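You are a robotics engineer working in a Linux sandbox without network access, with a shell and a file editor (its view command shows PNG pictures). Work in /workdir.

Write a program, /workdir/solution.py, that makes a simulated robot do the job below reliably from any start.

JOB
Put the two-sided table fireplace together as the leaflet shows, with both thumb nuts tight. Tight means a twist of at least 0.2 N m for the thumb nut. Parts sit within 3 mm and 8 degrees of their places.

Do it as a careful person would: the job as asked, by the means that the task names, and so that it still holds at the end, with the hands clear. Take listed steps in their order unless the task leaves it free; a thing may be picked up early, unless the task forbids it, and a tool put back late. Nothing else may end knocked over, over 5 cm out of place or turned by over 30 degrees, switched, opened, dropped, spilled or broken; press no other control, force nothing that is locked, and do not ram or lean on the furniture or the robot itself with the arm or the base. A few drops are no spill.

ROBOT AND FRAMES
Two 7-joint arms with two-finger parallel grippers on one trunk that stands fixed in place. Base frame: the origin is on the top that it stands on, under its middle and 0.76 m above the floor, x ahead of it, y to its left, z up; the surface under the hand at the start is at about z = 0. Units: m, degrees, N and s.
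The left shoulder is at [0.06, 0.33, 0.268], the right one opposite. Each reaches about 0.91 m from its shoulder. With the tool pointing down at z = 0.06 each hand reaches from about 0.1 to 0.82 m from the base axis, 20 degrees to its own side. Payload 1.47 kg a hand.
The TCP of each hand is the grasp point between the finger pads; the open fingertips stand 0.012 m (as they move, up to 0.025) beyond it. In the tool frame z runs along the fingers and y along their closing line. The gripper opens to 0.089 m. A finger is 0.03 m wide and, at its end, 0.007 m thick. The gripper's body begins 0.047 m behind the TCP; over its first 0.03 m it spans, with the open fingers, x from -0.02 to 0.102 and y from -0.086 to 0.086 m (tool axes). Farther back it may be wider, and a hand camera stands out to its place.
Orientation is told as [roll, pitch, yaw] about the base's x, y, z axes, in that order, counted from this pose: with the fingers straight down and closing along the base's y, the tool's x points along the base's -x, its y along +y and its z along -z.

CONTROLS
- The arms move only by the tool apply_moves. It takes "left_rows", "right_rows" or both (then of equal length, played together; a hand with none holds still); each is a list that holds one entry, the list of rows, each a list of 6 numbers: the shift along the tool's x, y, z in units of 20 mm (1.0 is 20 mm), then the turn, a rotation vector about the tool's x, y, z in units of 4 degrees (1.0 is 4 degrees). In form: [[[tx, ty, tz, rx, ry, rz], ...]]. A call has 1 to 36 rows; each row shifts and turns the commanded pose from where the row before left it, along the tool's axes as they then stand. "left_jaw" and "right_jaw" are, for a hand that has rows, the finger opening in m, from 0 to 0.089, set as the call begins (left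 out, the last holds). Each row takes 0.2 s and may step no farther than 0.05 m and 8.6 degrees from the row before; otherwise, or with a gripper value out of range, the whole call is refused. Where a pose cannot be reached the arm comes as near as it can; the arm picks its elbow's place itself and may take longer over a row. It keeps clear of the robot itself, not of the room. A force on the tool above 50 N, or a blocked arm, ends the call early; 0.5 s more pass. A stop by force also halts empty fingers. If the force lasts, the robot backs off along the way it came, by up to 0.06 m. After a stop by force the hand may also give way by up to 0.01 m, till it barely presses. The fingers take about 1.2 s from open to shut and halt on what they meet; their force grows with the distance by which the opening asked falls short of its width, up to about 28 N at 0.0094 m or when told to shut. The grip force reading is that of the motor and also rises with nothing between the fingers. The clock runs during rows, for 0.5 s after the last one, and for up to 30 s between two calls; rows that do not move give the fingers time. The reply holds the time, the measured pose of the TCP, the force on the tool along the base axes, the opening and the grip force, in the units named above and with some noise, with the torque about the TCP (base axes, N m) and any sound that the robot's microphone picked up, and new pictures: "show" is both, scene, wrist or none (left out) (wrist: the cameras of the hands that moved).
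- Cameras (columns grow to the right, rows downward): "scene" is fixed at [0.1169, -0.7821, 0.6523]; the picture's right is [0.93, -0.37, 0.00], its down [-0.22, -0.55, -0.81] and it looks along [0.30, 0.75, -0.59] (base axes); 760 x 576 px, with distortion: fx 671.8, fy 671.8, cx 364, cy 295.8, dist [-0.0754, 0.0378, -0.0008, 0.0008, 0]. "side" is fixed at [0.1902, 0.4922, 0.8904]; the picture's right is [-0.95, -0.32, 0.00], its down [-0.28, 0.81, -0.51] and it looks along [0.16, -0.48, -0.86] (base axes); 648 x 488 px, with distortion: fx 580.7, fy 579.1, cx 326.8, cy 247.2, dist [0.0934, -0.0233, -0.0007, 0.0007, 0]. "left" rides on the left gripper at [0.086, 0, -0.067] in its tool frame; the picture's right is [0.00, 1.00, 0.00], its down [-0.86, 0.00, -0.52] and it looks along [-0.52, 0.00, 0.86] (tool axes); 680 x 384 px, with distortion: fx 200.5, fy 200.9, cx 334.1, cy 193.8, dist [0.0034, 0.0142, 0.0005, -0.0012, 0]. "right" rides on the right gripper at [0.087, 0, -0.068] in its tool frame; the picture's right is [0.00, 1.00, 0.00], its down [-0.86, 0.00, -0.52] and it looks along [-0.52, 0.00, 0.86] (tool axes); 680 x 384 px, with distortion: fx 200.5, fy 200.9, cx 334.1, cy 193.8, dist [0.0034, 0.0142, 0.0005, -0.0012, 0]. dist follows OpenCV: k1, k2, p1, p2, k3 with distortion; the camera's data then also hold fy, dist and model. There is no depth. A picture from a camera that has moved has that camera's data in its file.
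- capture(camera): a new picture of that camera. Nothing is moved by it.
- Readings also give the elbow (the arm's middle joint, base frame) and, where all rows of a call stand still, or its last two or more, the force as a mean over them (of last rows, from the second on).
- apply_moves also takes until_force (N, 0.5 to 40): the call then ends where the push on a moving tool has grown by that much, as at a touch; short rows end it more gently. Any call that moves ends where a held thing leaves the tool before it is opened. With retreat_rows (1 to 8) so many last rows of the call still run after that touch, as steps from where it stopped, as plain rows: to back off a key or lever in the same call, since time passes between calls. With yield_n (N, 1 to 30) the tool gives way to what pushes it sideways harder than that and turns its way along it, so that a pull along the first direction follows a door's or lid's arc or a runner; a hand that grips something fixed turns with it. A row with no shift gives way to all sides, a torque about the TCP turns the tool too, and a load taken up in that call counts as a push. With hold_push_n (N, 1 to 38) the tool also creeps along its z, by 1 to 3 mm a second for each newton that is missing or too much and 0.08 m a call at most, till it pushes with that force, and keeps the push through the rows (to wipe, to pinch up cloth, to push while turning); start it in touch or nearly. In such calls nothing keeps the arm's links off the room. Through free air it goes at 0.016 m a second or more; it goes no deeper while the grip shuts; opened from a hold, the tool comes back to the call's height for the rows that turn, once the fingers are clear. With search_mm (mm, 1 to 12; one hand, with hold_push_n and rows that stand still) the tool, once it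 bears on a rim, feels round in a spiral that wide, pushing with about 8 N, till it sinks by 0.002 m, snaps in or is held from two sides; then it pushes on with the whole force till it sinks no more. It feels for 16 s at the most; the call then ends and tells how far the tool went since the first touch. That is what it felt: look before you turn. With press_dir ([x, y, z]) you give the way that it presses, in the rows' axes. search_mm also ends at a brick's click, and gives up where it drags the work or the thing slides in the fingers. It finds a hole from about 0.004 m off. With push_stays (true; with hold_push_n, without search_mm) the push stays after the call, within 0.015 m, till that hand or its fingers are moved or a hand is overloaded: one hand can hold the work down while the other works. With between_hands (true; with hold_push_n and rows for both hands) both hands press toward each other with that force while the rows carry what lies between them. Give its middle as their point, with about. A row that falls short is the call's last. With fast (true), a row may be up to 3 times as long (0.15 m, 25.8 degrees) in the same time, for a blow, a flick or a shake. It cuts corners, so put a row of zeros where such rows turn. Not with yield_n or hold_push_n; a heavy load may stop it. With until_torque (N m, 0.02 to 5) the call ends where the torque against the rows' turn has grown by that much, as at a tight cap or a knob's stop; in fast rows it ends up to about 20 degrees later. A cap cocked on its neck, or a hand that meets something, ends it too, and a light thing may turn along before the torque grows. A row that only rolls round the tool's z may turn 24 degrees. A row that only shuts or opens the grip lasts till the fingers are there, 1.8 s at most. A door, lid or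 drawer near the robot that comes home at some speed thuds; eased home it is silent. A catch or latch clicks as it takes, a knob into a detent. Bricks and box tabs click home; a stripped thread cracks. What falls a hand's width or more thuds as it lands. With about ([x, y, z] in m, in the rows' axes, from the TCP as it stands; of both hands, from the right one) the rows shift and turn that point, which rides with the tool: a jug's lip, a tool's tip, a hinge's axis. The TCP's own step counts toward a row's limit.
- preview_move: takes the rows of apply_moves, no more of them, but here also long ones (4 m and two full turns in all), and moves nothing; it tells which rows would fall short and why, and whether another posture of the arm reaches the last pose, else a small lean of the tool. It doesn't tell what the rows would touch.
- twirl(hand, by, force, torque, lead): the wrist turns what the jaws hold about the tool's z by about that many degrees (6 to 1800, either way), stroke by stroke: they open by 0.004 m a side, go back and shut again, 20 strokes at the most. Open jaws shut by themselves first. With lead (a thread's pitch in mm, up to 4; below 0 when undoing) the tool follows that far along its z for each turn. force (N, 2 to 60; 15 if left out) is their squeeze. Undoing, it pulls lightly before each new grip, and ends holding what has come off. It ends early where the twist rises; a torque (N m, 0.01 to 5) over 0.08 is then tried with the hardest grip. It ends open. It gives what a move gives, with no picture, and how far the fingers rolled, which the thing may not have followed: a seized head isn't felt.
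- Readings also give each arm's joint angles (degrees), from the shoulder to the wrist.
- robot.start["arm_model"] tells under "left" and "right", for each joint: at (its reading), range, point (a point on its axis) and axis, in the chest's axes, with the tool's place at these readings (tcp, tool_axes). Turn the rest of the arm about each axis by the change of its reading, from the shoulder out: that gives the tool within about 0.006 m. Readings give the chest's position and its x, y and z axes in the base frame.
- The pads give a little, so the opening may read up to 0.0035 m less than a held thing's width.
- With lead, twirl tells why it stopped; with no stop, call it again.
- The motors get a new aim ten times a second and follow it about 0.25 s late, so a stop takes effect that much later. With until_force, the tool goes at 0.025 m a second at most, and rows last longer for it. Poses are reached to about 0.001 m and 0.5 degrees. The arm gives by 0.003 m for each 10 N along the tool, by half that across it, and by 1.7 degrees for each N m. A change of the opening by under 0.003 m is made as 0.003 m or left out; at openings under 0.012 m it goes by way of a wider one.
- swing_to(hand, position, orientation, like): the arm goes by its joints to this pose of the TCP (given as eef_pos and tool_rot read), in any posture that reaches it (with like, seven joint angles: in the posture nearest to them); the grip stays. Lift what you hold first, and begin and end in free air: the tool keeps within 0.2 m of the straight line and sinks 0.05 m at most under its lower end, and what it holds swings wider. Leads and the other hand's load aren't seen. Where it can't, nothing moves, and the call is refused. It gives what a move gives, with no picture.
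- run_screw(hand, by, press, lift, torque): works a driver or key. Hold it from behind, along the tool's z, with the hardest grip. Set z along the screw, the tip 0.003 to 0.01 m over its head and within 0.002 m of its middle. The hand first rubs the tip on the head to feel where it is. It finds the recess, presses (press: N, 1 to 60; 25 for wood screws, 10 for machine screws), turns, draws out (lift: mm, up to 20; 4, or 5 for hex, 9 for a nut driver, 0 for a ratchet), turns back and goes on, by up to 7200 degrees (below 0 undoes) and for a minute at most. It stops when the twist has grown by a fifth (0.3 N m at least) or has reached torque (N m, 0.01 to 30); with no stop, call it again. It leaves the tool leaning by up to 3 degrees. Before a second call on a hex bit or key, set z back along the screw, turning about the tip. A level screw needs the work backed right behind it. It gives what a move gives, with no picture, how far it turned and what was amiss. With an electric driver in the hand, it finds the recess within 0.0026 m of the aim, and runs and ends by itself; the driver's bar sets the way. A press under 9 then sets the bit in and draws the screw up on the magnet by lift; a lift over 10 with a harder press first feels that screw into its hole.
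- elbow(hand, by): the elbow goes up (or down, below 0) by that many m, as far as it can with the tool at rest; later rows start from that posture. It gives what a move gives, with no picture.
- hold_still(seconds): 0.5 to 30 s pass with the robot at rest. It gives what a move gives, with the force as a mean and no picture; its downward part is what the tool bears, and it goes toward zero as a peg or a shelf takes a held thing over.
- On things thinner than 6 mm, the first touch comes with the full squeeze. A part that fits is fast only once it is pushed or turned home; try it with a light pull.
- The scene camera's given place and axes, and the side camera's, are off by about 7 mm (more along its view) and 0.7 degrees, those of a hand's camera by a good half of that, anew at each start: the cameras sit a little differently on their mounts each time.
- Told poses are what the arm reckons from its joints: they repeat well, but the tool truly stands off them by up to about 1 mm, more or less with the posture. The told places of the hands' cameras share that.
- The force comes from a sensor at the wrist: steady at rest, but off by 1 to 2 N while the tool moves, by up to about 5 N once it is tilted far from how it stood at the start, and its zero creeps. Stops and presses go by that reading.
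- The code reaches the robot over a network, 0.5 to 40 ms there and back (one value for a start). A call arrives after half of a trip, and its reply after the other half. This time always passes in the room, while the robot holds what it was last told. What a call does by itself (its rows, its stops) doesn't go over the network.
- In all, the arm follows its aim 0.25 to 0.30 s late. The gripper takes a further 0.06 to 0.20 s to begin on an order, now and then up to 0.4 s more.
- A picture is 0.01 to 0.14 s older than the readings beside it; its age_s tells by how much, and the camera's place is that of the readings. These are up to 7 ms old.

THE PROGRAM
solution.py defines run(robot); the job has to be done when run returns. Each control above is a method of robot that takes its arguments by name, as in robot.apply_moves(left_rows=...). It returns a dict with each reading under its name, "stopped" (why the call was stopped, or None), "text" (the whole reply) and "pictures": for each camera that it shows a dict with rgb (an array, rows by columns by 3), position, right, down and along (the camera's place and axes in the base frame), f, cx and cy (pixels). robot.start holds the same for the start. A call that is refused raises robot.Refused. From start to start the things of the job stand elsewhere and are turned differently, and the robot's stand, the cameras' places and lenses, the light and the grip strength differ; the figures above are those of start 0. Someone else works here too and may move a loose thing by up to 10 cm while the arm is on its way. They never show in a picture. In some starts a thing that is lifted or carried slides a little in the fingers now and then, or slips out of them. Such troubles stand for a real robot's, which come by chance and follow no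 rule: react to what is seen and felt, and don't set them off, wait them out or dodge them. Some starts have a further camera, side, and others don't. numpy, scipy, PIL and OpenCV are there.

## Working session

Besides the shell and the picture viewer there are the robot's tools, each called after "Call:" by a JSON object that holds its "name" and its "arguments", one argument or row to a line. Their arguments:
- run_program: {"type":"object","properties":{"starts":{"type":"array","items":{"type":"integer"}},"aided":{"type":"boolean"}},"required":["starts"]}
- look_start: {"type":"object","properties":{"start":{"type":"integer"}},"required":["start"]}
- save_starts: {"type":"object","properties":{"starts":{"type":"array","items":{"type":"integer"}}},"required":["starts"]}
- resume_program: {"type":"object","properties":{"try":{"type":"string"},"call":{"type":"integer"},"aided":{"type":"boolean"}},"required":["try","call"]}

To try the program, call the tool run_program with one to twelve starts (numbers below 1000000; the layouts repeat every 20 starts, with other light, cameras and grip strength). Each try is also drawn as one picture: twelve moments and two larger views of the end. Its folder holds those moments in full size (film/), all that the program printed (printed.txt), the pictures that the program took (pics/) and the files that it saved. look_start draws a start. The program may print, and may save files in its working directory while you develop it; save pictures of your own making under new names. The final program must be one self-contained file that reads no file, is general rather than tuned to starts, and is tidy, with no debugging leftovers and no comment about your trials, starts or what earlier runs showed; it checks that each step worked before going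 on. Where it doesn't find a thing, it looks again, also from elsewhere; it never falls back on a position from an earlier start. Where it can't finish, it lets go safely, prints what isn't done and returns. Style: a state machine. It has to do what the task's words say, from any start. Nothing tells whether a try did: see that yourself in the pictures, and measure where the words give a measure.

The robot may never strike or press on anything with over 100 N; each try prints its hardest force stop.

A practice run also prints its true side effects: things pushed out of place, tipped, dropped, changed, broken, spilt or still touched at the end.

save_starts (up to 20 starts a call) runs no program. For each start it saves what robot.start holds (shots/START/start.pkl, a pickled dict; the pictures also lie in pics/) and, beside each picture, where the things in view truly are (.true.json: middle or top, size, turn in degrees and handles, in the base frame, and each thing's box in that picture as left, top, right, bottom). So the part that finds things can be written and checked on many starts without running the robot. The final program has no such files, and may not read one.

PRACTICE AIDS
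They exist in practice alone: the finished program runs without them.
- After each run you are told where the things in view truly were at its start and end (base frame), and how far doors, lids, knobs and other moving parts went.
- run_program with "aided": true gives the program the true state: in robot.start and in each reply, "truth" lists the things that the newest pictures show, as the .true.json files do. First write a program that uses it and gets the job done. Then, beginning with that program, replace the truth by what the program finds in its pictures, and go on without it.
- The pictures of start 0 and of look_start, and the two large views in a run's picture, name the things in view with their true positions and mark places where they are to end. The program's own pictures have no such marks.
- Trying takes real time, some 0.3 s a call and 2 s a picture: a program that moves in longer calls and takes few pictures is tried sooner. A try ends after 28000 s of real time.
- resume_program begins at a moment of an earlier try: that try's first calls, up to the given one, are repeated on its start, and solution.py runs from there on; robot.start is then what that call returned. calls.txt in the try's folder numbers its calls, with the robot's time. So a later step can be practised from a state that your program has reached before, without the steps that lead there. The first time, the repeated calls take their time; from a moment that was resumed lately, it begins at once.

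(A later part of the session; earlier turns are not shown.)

```bash
cd /workdir && cat src/a_geometry.py src/b_shapes.py
```

```text
"""Put the two-sided table fireplace together as its leaflet shows.

Everything is found with the hand cameras, by fitting edge models of the parts to their pictures.
A state machine takes each part through: choose, pick, align, insert, release and verify.
Lengths are in metres, angles in degrees, poses are 4 x 4 matrices in the base frame.
"""
import itertools
from collections import Counter, namedtuple

import cv2
import numpy as np
from scipy.spatial.transform import Rotation

# ---------------------------------------------------------------------------------------------
# Poses
# ---------------------------------------------------------------------------------------------

X, Y, Z = np.eye(3)
DOWN = np.diag([-1.0, 1.0, -1.0, 1.0])
inv = np.linalg.inv


def pose(position=(0, 0, 0), rotvec=(0, 0, 0)):
    result = np.eye(4)
    result[:3, :3] = cv2.Rodrigues(np.radians(np.asarray(rotvec, float)))[0]
    result[:3, 3] = position
    return result


def shift(x=0.0, y=0.0, z=0.0):
    return pose((x, y, z))


def turn(x=0.0, y=0.0, z=0.0):
    return pose(rotvec=(x, y, z))


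def rotvec_of(frame):
    return Rotation.from_matrix(frame[:3, :3]).as_rotvec(degrees=True)


def yaw_of(frame):
    return np.degrees(np.arctan2(frame[1, 0], frame[0, 0]))


def lean_of(frame):
    return np.degrees(np.arccos(np.clip(frame[2, 2], -1, 1)))


def upright(frame, z=None):
    """The same place and yaw, standing level."""
    return pose((frame[0, 3], frame[1, 3], frame[2, 3] if z is None else z), (0, 0, yaw_of(frame)))


def at_height(frame, z):
    return shift(z=z - frame[2, 3]) @ frame


def apply(frame, points):
    return np.asarray(points) @ frame[:3, :3].T + frame[:3, 3]


def unit(vectors):
    return vectors / (np.linalg.norm(vectors, axis=-1, keepdims=True) + 1e-12)


def wrap(angle, period=360.0):
    return (angle + period / 2) % period - period / 2


def distance(a, b):
    return np.linalg.norm(a[:3, 3] - b[:3, 3])


def box_gap(points, boxes):
    """Signed distance from each point to the nearest of some boxes, given as (low, high) corners."""
    over = np.maximum(boxes[:, 0] - points[:, None], points[:, None] - boxes[:, 1])
    return (np.linalg.norm(np.maximum(over, 0), axis=2) + np.minimum(over.max(2), 0)).min(1)


def hidden_by(points, eye, boxes):
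    """Which points have one of the boxes between them and the eye."""
    ray = (eye - points)[:, None] + 1e-12
    near, far = (boxes[:, 0] - points[:, None]) / ray, (boxes[:, 1] - points[:, None]) / ray
    enter, leave = np.minimum(near, far).max(2), np.maximum(near, far).min(2)
    return (np.maximum(enter, 0) < np.minimum(leave, 1)).any(1)


def grown(boxes, margin):
    return boxes + np.array([-margin, margin])[:, None]


# ---------------------------------------------------------------------------------------------
# The parts. Each has its origin under its middle and its x along its length.
# ---------------------------------------------------------------------------------------------

TRAY_FLOOR = 0.005
PLINTH_TOP = 0.036
POST_X = 0.1
POST_TOP = 0.1425
STUD_TOP = 0.155
POCKET_FLOOR = 0.021
SLOT_Y = 0.04
SLOT_FLOOR = 0.021
BLOCK_HEIGHT = 0.036
BURNER_TOP = 0.03
PIN_X = 0.024
PIN_TOP = 0.06
LOG_HEIGHT = 0.018
PANE_HEIGHT = 0.121
RACK_HEIGHT = 0.018
HOOD_PLATE = 0.004
HOOD_HEIGHT = 0.048
NUT_HEIGHT = 0.016
THREAD_PITCH = 0.001

Edges = namedtuple("Edges", "point tangent dark length")


def span(half, count):
    return np.linspace(-half, half, count)


def patch(xs, ys, zs):
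    return np.array(list(itertools.product(xs, ys, zs)))


def rectangle(half_x, half_y, z, x=0.0, y=0.0):
    return np.array([(x + a * half_x, y + b * half_y, z) for a, b in ((1, 1), (-1, 1), (-1, -1), (1, -1))])


def circle(radius, z, x=0.0, count=12):
    angle = np.arange(count) * 2 * np.pi / count
    reach = radius / np.cos(np.pi / count)
    return np.stack([x + reach * np.cos(angle), reach * np.sin(angle), np.full(count, z)], 1)


def sides(corners):
    return zip(corners, np.roll(corners, -1, 0))


class Shape:
    """The edges by which a thing is seen, and the boxes by which it hides and blocks others."""

    def __init__(self, plane, period=180, spacing=0.003, bevel=0.0):
        self.plane, self.period, self.spacing, self.bevel = plane, period, spacing, bevel
        self.samples = np.zeros((0, 18))
        self.boxes = np.zeros((0, 2, 3))
        self.solid = np.zeros((0, 3))
        self.rods = []
        self.skin = self.colour = None

    def paint(self, skin, light, warmth):
        """Points of plain surface, and the range of their log brightness and log red to blue against the plinth."""
        self.skin, self.colour = skin, np.array([light, warmth])

    def line(self, a, b, faces=(Z, Z), dark=(0, 0, 0), weight=1.0, rim=False, key=False):
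        """An edge between two faces. A rim shows only as outline; key edges lead the search."""
        a, b = np.asarray(a, float), np.asarray(b, float)
        length = np.linalg.norm(b - a)
        count = max(1, round(length / self.spacing))
        rest = np.concatenate([unit(b - a), *faces, dark, [weight * length / count, rim, key]])
        points = a + np.outer((np.arange(count) + 0.5) / count, b - a)
        self.samples = np.vstack([self.samples, np.hstack([points, np.tile(rest, (count, 1))])])

    def hole(self, corners, weight=1.0, dark=1, key=True, through=False):
        for a, b in sides(corners):
            inside = dark * unit(np.cross(Z, b - a))
            self.line(a, b, (Z, Z), inside, weight, key=key)
            if through:
                self.line(a * (1, 1, 0), b * (1, 1, 0), (-Z, -Z), inside, weight)

    def prism(self, corners, height, weight=1.0, foot=0.5, dark=0, rim=False, key=False):
        """An upright prism below the given top corners."""
        outward = [unit(np.cross(b - a, Z)) for a, b in sides(corners)]
        for i, (a, b) in enumerate(sides(corners)):
            inside = -dark * outward[i]
            self.line(a, b, (Z, outward[i]), inside, weight, rim, key)
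            if foot:
                self.line(a - height * Z, b - height * Z, (-Z, outward[i]), inside, foot * weight, True)
            if len(corners) == 4:
                self.line(a, a - height * Z, (outward[i - 1], outward[i]), weight=0.7 * weight, rim=True)

    def stress_ends(self, factor):
        """Let the short edges across a long thing count more: they alone tell where it is lengthwise."""
        self.samples[np.abs(self.samples[:, 4]) > 0.99, 15] *= factor

    def box(self, half_x, half_y, low, high, x=0.0):
        corners = np.array([(x - half_x, -half_y, low), (x + half_x, half_y, high)])
        points = patch(*(np.linspace(a, b, int((b - a) / 0.006) + 2) for a, b in corners.T))
        self.solid = np.vstack([self.solid, points[box_gap(points, corners[None]) > -1e-6]])
        self.boxes = np.vstack([self.boxes, [corners]])

    def rod(self, x, radius, low, high, weight=1.0):
        self.rods.append((x, radius, low, high, weight))

    def edges(self, eye):
        """The edges that face an eye, in the shape's own frame."""
        s = self.samples
        sight = unit(eye - s[:, :3])
        first, second = (sight * s[:, 6:9]).sum(1), (sight * s[:, 9:12]).sum(1)
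        shown = np.where(s[:, 16] > 0, first * second < 0, np.maximum(first, second) > 0.1)
        bend, middle = (s[:, 6:9] * s[:, 9:12]).sum(1)[:, None], s[:, 6:9] + s[:, 9:12]
        crease = (np.minimum(first, second) > 0)[:, None] & (bend < 0.99)
        outward = unit(np.cross(s[:, 3:6], sight))
        outward = np.where(crease, unit(middle), outward * np.sign((outward * middle).sum(1))[:, None])
        points = s[:, :3] + self.bevel * (bend < 0.99) * (outward - middle / (1 + bend))
        rows = [np.hstack([points, s[:, 3:6], s[:, 12:15] * ~crease, s[:, 15:16]])[shown]]
        for x, radius, low, high, weight in self.rods:
            across = unit(np.cross(eye - x * X, Z))
            heights = np.arange(low, high, 0.002)
            for side in (radius, -radius):
                points = x * X + side * across + np.outer(heights, Z)
                rows.append(np.hstack([points, np.tile([*Z, 0, 0, 0, 0.002 * weight], (len(heights), 1))]))
        rows = np.vstack(rows)
        rows = rows[~hidden_by(rows[:, :3] + 0.003 * unit(eye - rows[:, :3]), eye, grown(self.boxes, -0.0003))]
        return Edges(rows[:, :3], rows[:, 3:6], rows[:, 6:9], rows[:, 9])


def plinth_shape():
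    shape = Shape(PLINTH_TOP, spacing=0.004)
    shape.prism(rectangle(0.13, 0.06, PLINTH_TOP), PLINTH_TOP, weight=0.6, foot=0, key=True)
    shape.box(0.13, 0.06, 0, PLINTH_TOP)
    shape.paint(patch(span(0.12, 9), (-0.052, -0.028, 0.028, 0.052), [PLINTH_TOP]), (-0.6, 0.6), (-0.3, 0.3))
    shape.hole(rectangle(0.056, 0.018, PLINTH_TOP), weight=0.6)
    for side in (1, -1):
        shape.hole(rectangle(0.071, 0.003, PLINTH_TOP, y=side * SLOT_Y))
        shape.prism(rectangle(0.0058, 0.0058, POST_TOP, side * POST_X), POST_TOP - PLINTH_TOP - 0.01, foot=0)
        shape.box(0.0058, 0.0058, PLINTH_TOP, POST_TOP, side * POST_X)
        shape.rod(side * POST_X, 0.003, POST_TOP + 0.003, STUD_TOP - 0.002)
        shape.hole(circle(0.0025, STUD_TOP - 0.0003, side * POST_X), weight=2, dark=0, key=False)
        shape.box(0.002, 0.002, POST_TOP, STUD_TOP, side * POST_X)
    return shape


def rack_shape():
    shape = Shape(RACK_HEIGHT)
    shape.box(0.08, 0.018, 0, RACK_HEIGHT)
    return shape


def block_shape(light, warmth):
    shape = Shape(BLOCK_HEIGHT, bevel=0.0008)
    shape.prism(rectangle(0.028, 0.02, BLOCK_HEIGHT), BLOCK_HEIGHT, key=True)
    shape.hole(rectangle(0.0067, 0.0067, BLOCK_HEIGHT), weight=3, through=True)
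    shape.box(0.028, 0.02, 0, BLOCK_HEIGHT)
    shape.paint(patch((-0.022, -0.014, 0.014, 0.022), span(0.014, 3), [BLOCK_HEIGHT]), light, warmth)
    return shape


def burner_shape():
    shape = Shape(BURNER_TOP, bevel=0.0006)
    shape.prism(rectangle(0.055, 0.017, BURNER_TOP), BURNER_TOP, foot=0.3, key=True)
    shape.box(0.055, 0.017, 0, BURNER_TOP)
    shape.paint(patch(span(0.048, 7), span(0.008, 3), [BURNER_TOP]), (-0.6, 1.0), (-0.1, 0.25))
    for side in (1, -1):
        shape.hole(rectangle(0.0464, 0.001, BURNER_TOP, y=side * 0.0136))
        shape.rod(side * PIN_X, 0.0025, BURNER_TOP + 0.003, PIN_TOP - 0.002)
        shape.box(0.0015, 0.0015, BURNER_TOP, PIN_TOP, side * PIN_X)
    return shape


def log_shape(half, dark, light, warmth):
    shape = Shape(LOG_HEIGHT - 0.003, bevel=0.0008)
    upper = np.array([(0, 0.0101, 0.0042), (0, 0.0061, 0.009), (0, -0.0061, 0.009), (0, -0.0101, 0.0042)])
    ring = np.vstack([upper, -upper]) + LOG_HEIGHT / 2 * Z
    outward = [unit(np.cross(b - a, X)) for a, b in sides(ring)]
    for i, (a, b) in enumerate(sides(ring)):
        inside = -dark * unit(outward[i - 1] + outward[i])
        shape.line(a - half * X, a + half * X, (outward[i - 1], outward[i]), inside, rim=True, key=i in (0, 3))
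        for end in (X, -X):
            shape.line(a + half * end, b + half * end, (outward[i], end), weight=1.5, key=i < 3)
    for side in (1, -1):
        shape.hole(circle(0.0031, LOG_HEIGHT, side * PIN_X), weight=4, through=True)
    shape.box(half, 0.005, 0, LOG_HEIGHT)
    shape.box(half, 0.0098, 0.0045, 0.0135)
    shape.paint(patch((0.005 - half, -0.014, -0.005, 0.005, 0.014, half - 0.005), span(0.003, 3), [LOG_HEIGHT]),
                light, warmth)
    return shape


def pane_shape():
    shape = Shape(PANE_HEIGHT - 0.003, bevel=0.001)
    shape.prism(rectangle(0.07, 0.0032, PANE_HEIGHT), 0.0085, foot=1, dark=1, rim=True, key=True)
    shape.stress_ends(10)
    shape.box(0.07, 0.003, PANE_HEIGHT - 0.0085, PANE_HEIGHT)
    shape.box(0.07, 0.002, 0, PANE_HEIGHT - 0.0085)
    shape.paint(patch(span(0.065, 14), [0], [PANE_HEIGHT - 0.001]), (-1.1, -0.35), (-0.1, 0.1))
    return shape


def hood_shape():
    shape = Shape(HOOD_PLATE, spacing=0.004)
    shape.prism(rectangle(0.122, 0.047, HOOD_PLATE), HOOD_PLATE, weight=0.7, foot=1, dark=1, rim=True, key=True)
    shape.prism(rectangle(0.017, 0.017, HOOD_HEIGHT), 0.02, weight=1.5, foot=0)
    shape.hole(rectangle(0.0575, 0.0414, HOOD_PLATE), dark=0)
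    shape.box(0.122, 0.047, 0, HOOD_PLATE)
    shape.box(0.036, 0.029, 0, 0.016)
    shape.box(0.017, 0.017, 0, HOOD_HEIGHT)
    shape.paint(patch(span(0.114, 8), span(0.038, 4), [HOOD_PLATE]), (-1.0, -0.3), (-0.12, 0.02))
    for side in (1, -1):
        shape.hole(circle(0.0035, HOOD_PLATE, side * POST_X), dark=0, key=False)
    return shape


def nut_shape():
    shape = Shape(NUT_HEIGHT, period=0)
    shape.prism(circle(0.013, NUT_HEIGHT - 0.001, count=24), 0.0093, rim=True, key=True)
    shape.hole(circle(0.0035, NUT_HEIGHT), weight=3)
    shape.rod(0, 0.0132, 0.007, NUT_HEIGHT - 0.001)
    shape.box(0.009, 0.009, 0, NUT_HEIGHT)
    shape.solid = np.vstack([circle(0.0128, z) for z in span(0.008, 4) + NUT_HEIGHT / 2] + [shape.solid])
    shape.paint(circle(0.008, NUT_HEIGHT), (-0.6, 0.6), (0.6, 1.3))
    return shape


def fingers_shape():
    """The outline of the fully opened fingers as the hand's camera sees it, in the tool frame."""
    shape = Shape(0, spacing=0.0015)
    outline = (((0.0129, 0.0475, 0.01215), (0.0129, 0.052, 0.01215), -Z),
               ((0.0089, 0.04535, 0.01135), (-0.0121, 0.04535, 0.01135), Y),
               ((-0.0141, 0.0445, 0.0088), (-0.0141, 0.0445, -0.0182), Y),
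               ((0.0139, 0.053, 0.0088), (0.0139, 0.053, -0.0052), -Y),
               ((0.0139, 0.0542, -0.0112), (0.0139, 0.0542, -0.0242), -Y))
    for side, line in itertools.product((1, -1), outline):
        a, b, dark = np.array(line) * (1, side, 1)
        shape.line(a, b, (-Z, -Z), dark)
    return shape


def fallen(shape, spin, period=180):
    """A part's shape as it lies after falling over by a turn."""
    points = apply(spin, shape.samples[:, :3])
    half = np.ptp(points, axis=0) / 2
    frame = pose(-points.min(0) - half * (1, 1, 0)) @ spin
    result = Shape(2 * half[2] - 0.002, period, bevel=shape.bevel)
    result.samples = s = shape.samples.copy()
    s[:, :3], s[:, 3:15] = apply(frame, s[:, :3]), apply(spin, s[:, 3:15].reshape(-1, 3)).reshape(-1, 12)
    outline = (np.abs(s[:, :2]) > half[:2] - 0.0012).any(1) & ((s[:, 6:9] * s[:, 9:12]).sum(1) < 0.99)
    s[:, 17] = outline & (s[:, 2] > half[2] - 0.002) & (np.abs(s[:, 5]) < 0.9)
    for (x, radius, low, high, weight), side in itertools.product(shape.rods, (1, -1)):
        result.line(*apply(frame, patch([x + side * radius], [0], (low, high))), weight=weight)
    result.boxes, result.solid = np.sort(apply(frame, shape.boxes), axis=1), apply(frame, shape.solid)
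    result.paint(patch(span(0.85 * half[0], 7), span(0.3 * half[1], 3), [2 * half[2]]), *shape.colour)
    return result


LOGS, BLOCKS = ("brown log", "white log"), ("sandstone block", "slate block")
SHAPES = {
    "fingers": fingers_shape(),
    "plinth": plinth_shape(),
    "rack": rack_shape(),
    "burner": burner_shape(),
    "brown log": log_shape(0.05, 1, (-1.1, -0.4), (0.15, 0.4)),
    "white log": log_shape(0.038, 0, (0.1, 0.6), (-0.02, 0.11)),
    "sandstone block": block_shape((-0.3, 0.55), (0.24, 0.48)),
    "slate block": block_shape((-0.7, 0.1), (-0.2, -0.03)),
    "glass pane": pane_shape(),
    "hood": hood_shape(),
    "thumb nut": nut_shape(),
}
SHAPES["burner on its side"] = fallen(SHAPES["burner"], turn(x=90), 360)
SHAPES.update({f"{kind} on its side": fallen(SHAPES[kind], turn(x=90)) for kind in LOGS + BLOCKS})
SHAPES.update({f"{kind} on its slant": fallen(SHAPES[kind], turn(x=50), 360) for kind in LOGS})
SHAPES.update({f"{kind} on its end": fallen(SHAPES[kind], turn(x=90) @ turn(z=90)) for kind in BLOCKS})


def role_of(kind):
    """The part of the leaflet that a kind of thing is, however it lies."""
    return kind.split(" on its ")[0]


class Thing:
    def __init__(self, kind, frame):
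        self.kind, self.role, self.shape, self.pose = kind, role_of(kind), SHAPES[kind], frame

    @property
    def solid(self):
        return apply(self.pose, self.shape.solid)

    def gap(self, other):
        return box_gap(apply(inv(self.pose), other.solid), self.shape.boxes).min()

    def overlaps(self, other):
        return distance(self.pose, other.pose) < 0.01 or min(self.gap(other), other.gap(self)) < -0.0028

    def crowds(self, other):
        return min(self.gap(other), other.gap(self)) < 0.025

    def resembles(self, other):
        return self.kind == other.kind and self.overlaps(other)


def tip_depth(opening):
    """How far the fingertips stand beyond the TCP: the fingers swing on parallel links."""
    return np.sqrt(0.055 ** 2 - (opening / 2 - 0.009) ** 2) - 0.0302


def hand_boxes(opening):
    """The gripper with its camera, in the tool frame."""
    tip, pad = tip_depth(opening), opening / 2
    boxes = [((-0.023, -0.05, -0.06), (0.029, 0.05, -0.047)), ((-0.029, -0.052, -0.085), (0.029, 0.052, -0.06)),
             ((-0.04, -0.052, -0.28), (0.04, 0.052, -0.085)), ((-0.06, -0.03, -0.125), (-0.03, 0.03, -0.08)),
             ((0.078, -0.02, -0.1), (0.11, 0.02, -0.062)), ((0.035, -0.008, -0.13), (0.08, 0.008, -0.092))]
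    for thick, back, front in ((0.008, 0.012, 0), (0.011, 0.038, 0.012), (0.024, 0.05, 0.038), (0.042, 0.1, 0.05)):
        boxes.append(((-0.016, pad, tip - back), (0.016, pad + thick, tip - front)))
        boxes.append(((-0.016, -pad - thick, tip - back), (0.016, -pad, tip - front)))
    return np.array(boxes)
```

```bash
cd /workdir && cat src/c_vision.py
```

```text
# ---------------------------------------------------------------------------------------------
# Seeing
# ---------------------------------------------------------------------------------------------

SURE = 0.42
CAMERA_MOUNT = shift(0.0865, 0, -0.068) @ turn(z=90) @ turn(x=-31.16)

# How far a fit may move a thing: along x, y and z, and about them.
IN_HAND = (0.0003, 0.001, 0.003, 0.05, 1.0, 0.5)
HANGING = (0.0003, 0.001, 0.003, 0.05, 0.1, 0.5)
LEVEL = (0.02, 0.02, 0.00002, 0.01, 0.01, 20)
RESTING = (0.02, 0.02, 0.002, 0.01, 0.01, 20)
FREE = (0.02, 0.02, 0.01, 1.0, 1.0, 20)

Match = namedtuple("Match", "point pixel normal weight found")


class Optics:
    """What is learnt about a hand camera: its pose on the tool, and how it shows the grey plinth."""

    def __init__(self):
        self.mount, self.grey = CAMERA_MOUNT, np.full(3, 120.0)


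class View:
    """One picture of a hand camera."""

    def __init__(self, picture, tool, opening, optics):
        self.tool, self.opening, self.optics = tool, opening, optics
        self.focal = np.array([picture["f"], picture.get("fy", picture["f"])])
        self.centre = np.array([picture["cx"], picture["cy"]])
        self.lens = np.asarray(picture.get("dist", np.zeros(5)), float)
        self.rgb = cv2.GaussianBlur(picture["rgb"].astype(np.float32), (0, 0), 0.6)
        self.size = np.array(self.rgb.shape[1::-1])
        self.slopes = [cv2.Scharr(self.rgb, -1, 1 - i, i, scale=1 / 32) for i in (0, 1)]

    @property
    def camera(self):
        return self.tool @ self.optics.mount

    def project(self, points):
        local = apply(inv(self.camera), points)
        depth = np.maximum(local[..., 2], 1e-3)
        x, y = np.clip(local[..., 0] / depth, -3, 3), np.clip(local[..., 1] / depth, -3, 3)
        k1, k2, p1, p2, k3 = self.lens
        r = x * x + y * y
        scale = 1 + r * (k1 + r * (k2 + r * k3))
        bent = [x * scale + 2 * p1 * x * y + p2 * (r + 2 * x * x), y * scale + p1 * (r + 2 * y * y) + 2 * p2 * x * y]
        return np.stack(bent, -1) * self.focal + self.centre

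    def clear(self, points, blockers=()):
        """Which points are in the picture, with neither the hand nor a blocker before them."""
        pixels = self.project(points)
        eye = self.camera[:3, 3]
        shown = ((pixels > 4) & (pixels < self.size - 5)).all(1)
        hand = hand_boxes(self.opening)
        solids = [(self.tool, grown(hand[hand[:, 0, 0] < 0], 0.0015))]
        solids += [(thing.pose, grown(thing.shape.boxes, 0.001)) for thing in blockers]
        lifted = points + 0.003 * unit(eye - points)
        for frame, boxes in solids:
            back = inv(frame)
            local, source = apply(back, lifted), apply(back, eye)
            behind = hidden_by(local, source, np.array([[boxes[:, 0].min(0), boxes[:, 1].max(0)]]))
            if behind.any():
                shown[behind] &= ~hidden_by(local[behind], source, boxes)
        return shown

    def colours(self, points):
        return sample(self.rgb, self.project(points)[None])[0]

    def likeness(self, shape, colours):
        """How well colours suit a shape, from 0 to 1."""
        tone = np.log((colours + 1) / self.optics.grey)
        values = np.stack([tone.mean(-1), tone[..., 0] - tone[..., 2]], -1)
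        excess = np.maximum(np.maximum(shape.colour[:, 0] - values, values - shape.colour[:, 1]), 0)
        return np.exp(-((excess / (0.2, 0.06)) ** 2).sum(-1))

    def edges(self, thing, others):
        """The visible edges of a thing: points, their pixels, image directions, dark sides and weights."""
        edges = thing.shape.edges(apply(inv(thing.pose), self.camera[:3, 3]))
        shown = self.clear(apply(thing.pose, edges.point), [other for other in others if other is not thing])
        shown |= thing.kind == "fingers"
        point, tangent, dark, length = (field[shown] for field in edges)
        pixel = self.project(apply(thing.pose, point))
        along = (self.project(apply(thing.pose, point + 1e-4 * tangent)) - pixel) / 1e-4
        normal = unit(along)[:, ::-1] * (1, -1)
        side = np.sign(((self.project(apply(thing.pose, point + 1e-4 * dark)) - pixel) * normal).sum(1))
        return point, pixel, normal, side, length * np.linalg.norm(along, axis=1)

    def contrast(self, pixels, normal, side):
        """How clear an edge lies at pixels (edge points by tries by 2), from 0 to 1, and its raw slope."""
        tangent = normal[:, None, ::-1] * (1, -1)
        du, dv = (sum(sample(s, pixels + k * tangent) for k in (-1, 0, 1)) / 3 for s in self.slopes)
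        nu, nv = normal[:, 0, None, None], normal[:, 1, None, None]
        across, along = du * nu + dv * nv, dv * nu - du * nv
        slope = np.sqrt((across ** 2).mean(2))
        strength = np.maximum(slope ** 2 - 2 * (along ** 2).mean(2), 0)
        strength *= across.sum(2) * side[:, None] <= 0
        floor = 0.8 + 0.012 * sample(self.rgb, pixels).mean(2)
        return strength / (strength + floor ** 2), slope

    def match(self, thing, others, reach):
        """For each visible edge point, the nearest clear edge of the picture within reach (pixels)."""
        point, pixel, normal, side, weight = self.edges(thing, others)
        if not len(point):
            return Match(point, pixel, normal, weight, weight)
        steps = np.arange(-np.ceil(reach) - 1, np.ceil(reach) + 1.1, 0.5)
        clear, slope = self.contrast(pixel[:, None] + normal[:, None] * steps[:, None], normal, side)
        peak = (slope[:, 2:-2] > slope[:, 1:-3]) & (slope[:, 2:-2] >= slope[:, 3:-1])
        worth = peak * clear[:, 2:-2] * slope[:, 2:-2] ** 0.3 * np.exp(-(steps[2:-2] / reach) ** 2)
        rows, best = np.arange(len(point)), worth.argmax(1) + 2
        before, top, after = (slope[rows, best + k] for k in (-2, 0, 2))
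        offset = steps[best] + np.clip(0.5 * (before - after) / np.minimum(before - 2 * top + after, -1e-6), -0.5, 0.5)
        found = clear[rows, best] * (worth.max(1) > 0)
        return Match(point, pixel + normal * offset[:, None], normal, weight, found)

    def misses(self, thing, match):
        return ((self.project(apply(thing.pose, match.point)) - match.pixel) * match.normal).sum(1)


def sample(image, pixels):
    pixels = pixels.astype(np.float32)
    return cv2.remap(image, pixels[..., 0], pixels[..., 1], cv2.INTER_LINEAR, borderMode=cv2.BORDER_REPLICATE)


def support(thing, views, others=()):
    """The share of a thing's visible edges that the pictures bear out, and their length in pixels."""
    borne = total = 0.0
    for view in views:
        match = view.match(thing, others, 1.5)
        borne += (match.weight * match.found * np.exp(-(view.misses(thing, match) / 1.2) ** 2)).sum()
        total += match.weight.sum()
    return borne / (total + 10), total


def tint(thing, views, others=()):
    """How well the colour of a thing's visible surface suits its kind, from 0 to 1."""
    skin, marks = apply(thing.pose, thing.shape.skin), []
    for view in views:
        shown = view.clear(skin, [other for other in others if other is not thing])
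        if shown.sum() > 3:
            marks.append(view.likeness(thing.shape, np.median(view.colours(skin[shown]), 0)))
    return np.mean(marks) if marks else 0.5


def merit(thing, views, others=()):
    """How surely the pictures show a thing at its pose, from 0 to 1."""
    return support(thing, views, others)[0] * (0.4 + 0.6 * tint(thing, views, others))


def linearise(view, thing, match, reach):
    """Weighted misses of a match, and their change with a step of the thing and of the camera."""
    points = apply(thing.pose, match.point)
    pixels = view.project(points)
    push = np.stack([((view.project(points + 1e-5 * axis) - pixels) * match.normal).sum(1) for axis in (X, Y, Z)], 1)
    push /= 1e-5
    miss = ((pixels - match.pixel) * match.normal).sum(1)
    weight = np.sqrt(match.weight * match.found / (1 + (miss / (0.3 * reach)) ** 2) ** 2)

    def change(frame):
        moment = np.radians(np.cross(points - frame[:3, 3], push))
        return np.hstack([push @ frame[:3, :3], moment @ frame[:3, :3]]) * weight[:, None]

    return miss * weight, change(thing.pose), -change(view.camera)


def departure(start, frame):
    step = inv(start) @ frame
    return np.concatenate([step[:3, 3], rotvec_of(step)])


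def fit(thing, views, others, slack, reaches=(3, 2, 1.5, 1.5), prior=None):
    """Move a thing onto its edges. The slack is how far it may leave the prior: x, y, z and turns."""
    prior = thing.pose if prior is None else prior
    stiffness = 1 / np.asarray(slack, float) ** 2
    for reach in reaches:
        matches = [(view, view.match(thing, others, reach)) for view in views]
        for _ in range(2):
            normal, right = np.diag(stiffness), stiffness * departure(prior, thing.pose)
            for view, match in matches:
                miss, change, _ = linearise(view, thing, match, reach)
                normal, right = normal + change.T @ change, right + change.T @ miss
            step = -np.linalg.solve(normal, right)
            thing.pose = thing.pose @ pose(step[:3], step[3:])


def nudge(thing, view, others, reach, depth=0.0, swing=0.0):
    """Try a thing at small steps along its x and y, along the line of sight and in yaw; leave it where it fits best."""
    point, pixel, normal, side, weight = view.edges(thing, others)
    if len(point) < 10:
        return
    keep = slice(None, None, 1 + len(point) // 200)
    sight = apply(inv(thing.pose), view.camera[:3, 3]) - thing.shape.plane * Z
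    fine = 1.2 * np.linalg.norm(sight) / view.focal[0]
    radius = np.linalg.norm(point[:, :2], axis=1).max()
    halves = *np.broadcast_to(reach, 2), depth
    steps = fine, fine, fine * np.linalg.norm(sight) / radius
    offsets = patch(*map(comb, halves, steps)) @ np.array([X, Y, unit(sight)])
    best = []
    for yaw in comb(swing, np.degrees(fine / radius)):
        points = apply(turn(z=yaw), point[keep])[:, None] + offsets
        clear, slope = view.contrast(view.project(apply(thing.pose, points)), normal[keep], side[keep])
        marks = weight[keep] @ (clear * np.minimum(slope, 20) ** 0.3)
        best.append((marks.max(), yaw, *offsets[marks.argmax()]))
    _, yaw, *offset = max(best)
    thing.pose = thing.pose @ pose(offset, (0, 0, yaw))


def comb(half, step):
    return span(half, 2 * min(int(np.ceil(half / step)), 30) + 1)


def refind(thing, views, others, slack):
    """Fit a thing that is about at its pose: from there, from what each picture suggests, and along its length."""
    others, best = [other for other in others if other is not thing], 0
    for view, reach, swing in [(None, 0, 0)] + [(view, 0.006, 3) for view in views] + [(views[-1], (0.025, 0), 0)]:
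        seen = Thing(thing.kind, thing.pose)
        if view:
            nudge(seen, view, others, reach, swing=swing)
        fit(seen, views, others, slack)
        mark = support(seen, views, others)[0]
        if mark > best + 0.02:
            best, thing.pose = mark, seen.pose
    return best


def fit_held(kind, view, hold):
    """The support and the pose of a part in the hand: as it was gripped, or else slid or swung between the pads."""
    axes, best, frame = np.abs(hold[:3, :3]), 0, None
    slack, enough = (HANGING, 0.55) if kind in ("glass pane", "thumb nut") else (IN_HAND, 0.75)
    for swing, reach in ((0, 0.004), *itertools.product((0, 4, -4, 8, -8, 13, -13), [0.015])):
        gripped = view.tool @ turn(y=swing) @ inv(hold)
        seen = Thing(kind, gripped)
        nudge(seen, view, (), axes[:2, :2] @ (reach, 0.0005), reach - 0.002)
        fit(seen, [view], (), np.kron(np.eye(2), axes) @ slack, prior=gripped if reach < 0.01 else None)
        mark = support(seen, [view])[0]
        if mark > best + 0.03 + 3 * reach:
            best, frame = mark, seen.pose
        if best > enough:
            break
    return best, frame


def candidates(view, kind, floor, count):
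    """Likely level poses of a kind of thing: its key edges, matched over a top view of the picture."""
    shape = SHAPES[kind]
    keys = shape.samples[shape.samples[:, 17] > 0]
    radius = np.linalg.norm(keys[:, :2], axis=1).max()
    cell = 0.003 if radius > 0.1 else 0.0015
    eye, height = view.camera[:3, 3], floor + shape.plane
    reach = 1.2 * (eye[2] - height)
    middle = eye[:2] + 0.35 * reach * unit(view.camera[:2, 2])
    xs, ys = (np.arange(c - reach, c + reach, cell) for c in middle)
    ground = np.stack([*np.meshgrid(xs, ys), np.full((len(ys), len(xs)), height)], -1)
    colours = sample(view.rgb, view.project(ground))
    top = np.log(colours + 25)
    coarse = ground[::4, ::4]
    shown = view.clear(coarse.reshape(-1, 3)).reshape(coarse.shape[:2]).astype(np.float32)
    shown = cv2.resize(shown, top.shape[1::-1], interpolation=cv2.INTER_NEAREST)
    dx, dy = (cv2.Scharr(top, -1, 1 - i, i, scale=1 / 32) for i in (0, 1))
    scale = shown / ((dx ** 2 + dy ** 2).mean(2) + 0.02 ** 2)
    maps = [(dx ** 2 - dy ** 2).mean(2) * scale, 2 * (dx * dy).mean(2) * scale]
    maps += [-d.mean(2) * np.sqrt(scale) for d in (dx, dy)]
    maps = cv2.GaussianBlur(np.stack(maps, -1), (0, 0), 0.8)
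    half = int(radius / cell) + 2
    suits = view.likeness(shape, cv2.GaussianBlur(colours, (0, 0), 1)).astype(np.float32)
    maps, suits = (cv2.copyMakeBorder(m, half, half, half, half, cv2.BORDER_CONSTANT) for m in (maps, suits))
    lengthwise = np.abs(keys[:, 3]) > 0.99
    weight = keys[:, 15] / np.sqrt(np.where(lengthwise, keys[lengthwise, 15].sum(), keys[~lengthwise, 15].sum()))
    yaws = np.arange(0, np.clip(shape.period, 1, 180), np.degrees(2.2 * cell / radius))
    scores = []
    for yaw in yaws:
        spin = turn(z=yaw)
        column, row = np.round(apply(spin, keys[:, :3])[:, :2] / cell).astype(int).T + half
        (tx, ty), dark = apply(spin, keys[:, 3:6])[:, :2].T, apply(spin, keys[:, 12:15])[:, :2]
        plain = ~dark.any(1)
        pattern = np.zeros((2 * half + 1, 2 * half + 1, 4), np.float32)
        values = np.column_stack([plain * (ty ** 2 - tx ** 2), plain * -2 * tx * ty, dark])
        np.add.at(pattern, (row, column), values * weight[:, None] / weight.sum())
        column, row = np.round(apply(spin, shape.skin)[:, :2] / cell).astype(int).T + half
        skin = np.zeros(pattern.shape[:2], np.float32)
        np.add.at(skin, (row, column), 1 / len(row))
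        painted = cv2.matchTemplate(suits, skin, cv2.TM_CCORR)
        scores.append(cv2.matchTemplate(maps, pattern, cv2.TM_CCORR) * (0.2 + 0.8 * painted ** 2))
    best, which = np.max(scores, 0), np.argmax(scores, 0)
    rows, columns = np.nonzero((best >= cv2.dilate(best, np.ones((13, 13)))) & (best > 0.12))
    order = np.argsort(-best[rows, columns])[:count]
    return [pose((xs[c], ys[r], floor), (0, 0, yaws[which[r, c]])) for r, c in zip(rows[order], columns[order])]


def guesses(kind, views, others, count, hints):
    """Things of a kind that some pictures of one place may show, each with the pictures."""
    found = []
    for frame in hints + [frame for view in views for frame in candidates(view, kind, TRAY_FLOOR, count)]:
        if not any(distance(frame, other.pose) < 0.003 for other, _ in found):
            for spin in range(0, max(SHAPES[kind].period, 1), 180):
                thing = Thing(kind, frame @ turn(z=spin))
                fit(thing, views, others, RESTING, (4, 3, 2, 1.5))
                found.append((thing, views))
    return found


def pick_out(found, wanted, others, doubted):
    """The best guesses that do not overlap, up to the wanted number of each kind; doubted ones count for less."""
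    chosen, wanted = [], Counter(wanted)
    while True:
        known = others + chosen
        found = [(thing, views) for thing, views in found
                 if wanted[thing.role] and not any(thing.overlaps(other) for other in known)]
        marks = [merit(thing, views, known) * 0.8 ** sum(map(thing.resembles, doubted)) for thing, views in found]
        if not marks or max(marks) < SURE:
            return chosen
        best, views = found[np.argmax(marks)]
        fit(best, views, known, RESTING)
        chosen.append(best)
        wanted[best.role] -= 1
        found = [guess for guess, mark in zip(found, marks) if mark > SURE / 2 and guess[0] is not best]


def spot_plinth(view, frames):
    """The best fit of the plinth to one picture from some rough poses, with its support."""
    fits = []
    for frame in frames:
        seen = Thing("plinth", frame)
        nudge(seen, view, (), 0.005, 0.018, 1.5)
        fit(seen, [view], (), FREE, (3, 3, 2, 2, 1.5))
        fits.append((support(seen, [view])[0], seen))
    return max(fits, key=lambda guess: guess[0], default=(0, None))


def calibrate(views, plinth):
    """Find a camera's optics, and the plinth, from several pictures of the plinth and the open fingers."""
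    optics = views[0].optics
    slack = np.concatenate([(0.02, 0.02, 0.001, 0.1, 0.1, 20), [0.01] * 3, [1] * 3] + [[0.0002] * 3 + [0.04] * 3] * len(views))
    for stage in range(4):
        matches = []
        for view in views:
            frames = [plinth.pose] if stage else candidates(view, "plinth", 0, 3)
            frames = [f @ turn(z=180 * (f[:3, 0] @ plinth.pose[:3, 0] < 0)) for f in frames]
            mark, seen = spot_plinth(view, frames)
            if mark < 0.55:
                return False
            fingers = Thing("fingers", view.tool)
            matches.append((view.match(seen, (), 1.5), fingers, view.match(fingers, (), 5 - stage)))
            if not stage:
                plinth.pose = upright(seen.pose, 0)
        for width in (60, 20, 6, 3, 2):
            normal, right = np.diag(1 / slack ** 2), np.zeros(len(slack))
            right[:6] = departure(upright(plinth.pose, 0), plinth.pose) / slack[:6] ** 2
            for i, (view, (match, fingers, outline)) in enumerate(zip(views, matches)):
                miss, by_thing, by_camera = linearise(view, plinth, match, width)
                change = np.zeros((len(miss), len(slack)))
                change[:, :6], change[:, 6:12], change[:, 12 + 6 * i:18 + 6 * i] = by_thing, by_camera, by_camera
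                normal, right = normal + change.T @ change, right + change.T @ miss
                if stage:
                    miss, _, by_camera = linearise(view, fingers, outline, width)
                    normal[6:12, 6:12] += by_camera.T @ by_camera
                    right[6:12] += by_camera.T @ miss
            step = -np.linalg.solve(normal, right)
            plinth.pose = plinth.pose @ pose(step[:3], step[3:6])
            optics.mount = optics.mount @ pose(step[6:9], step[9:12])
    plinth.pose = upright(plinth.pose, 0)
    optics.grey = np.median(np.vstack([view.colours(apply(plinth.pose, plinth.shape.skin)) for view in views]), 0)
    return min(support(plinth, [view])[0] for view in views) > 0.55
```

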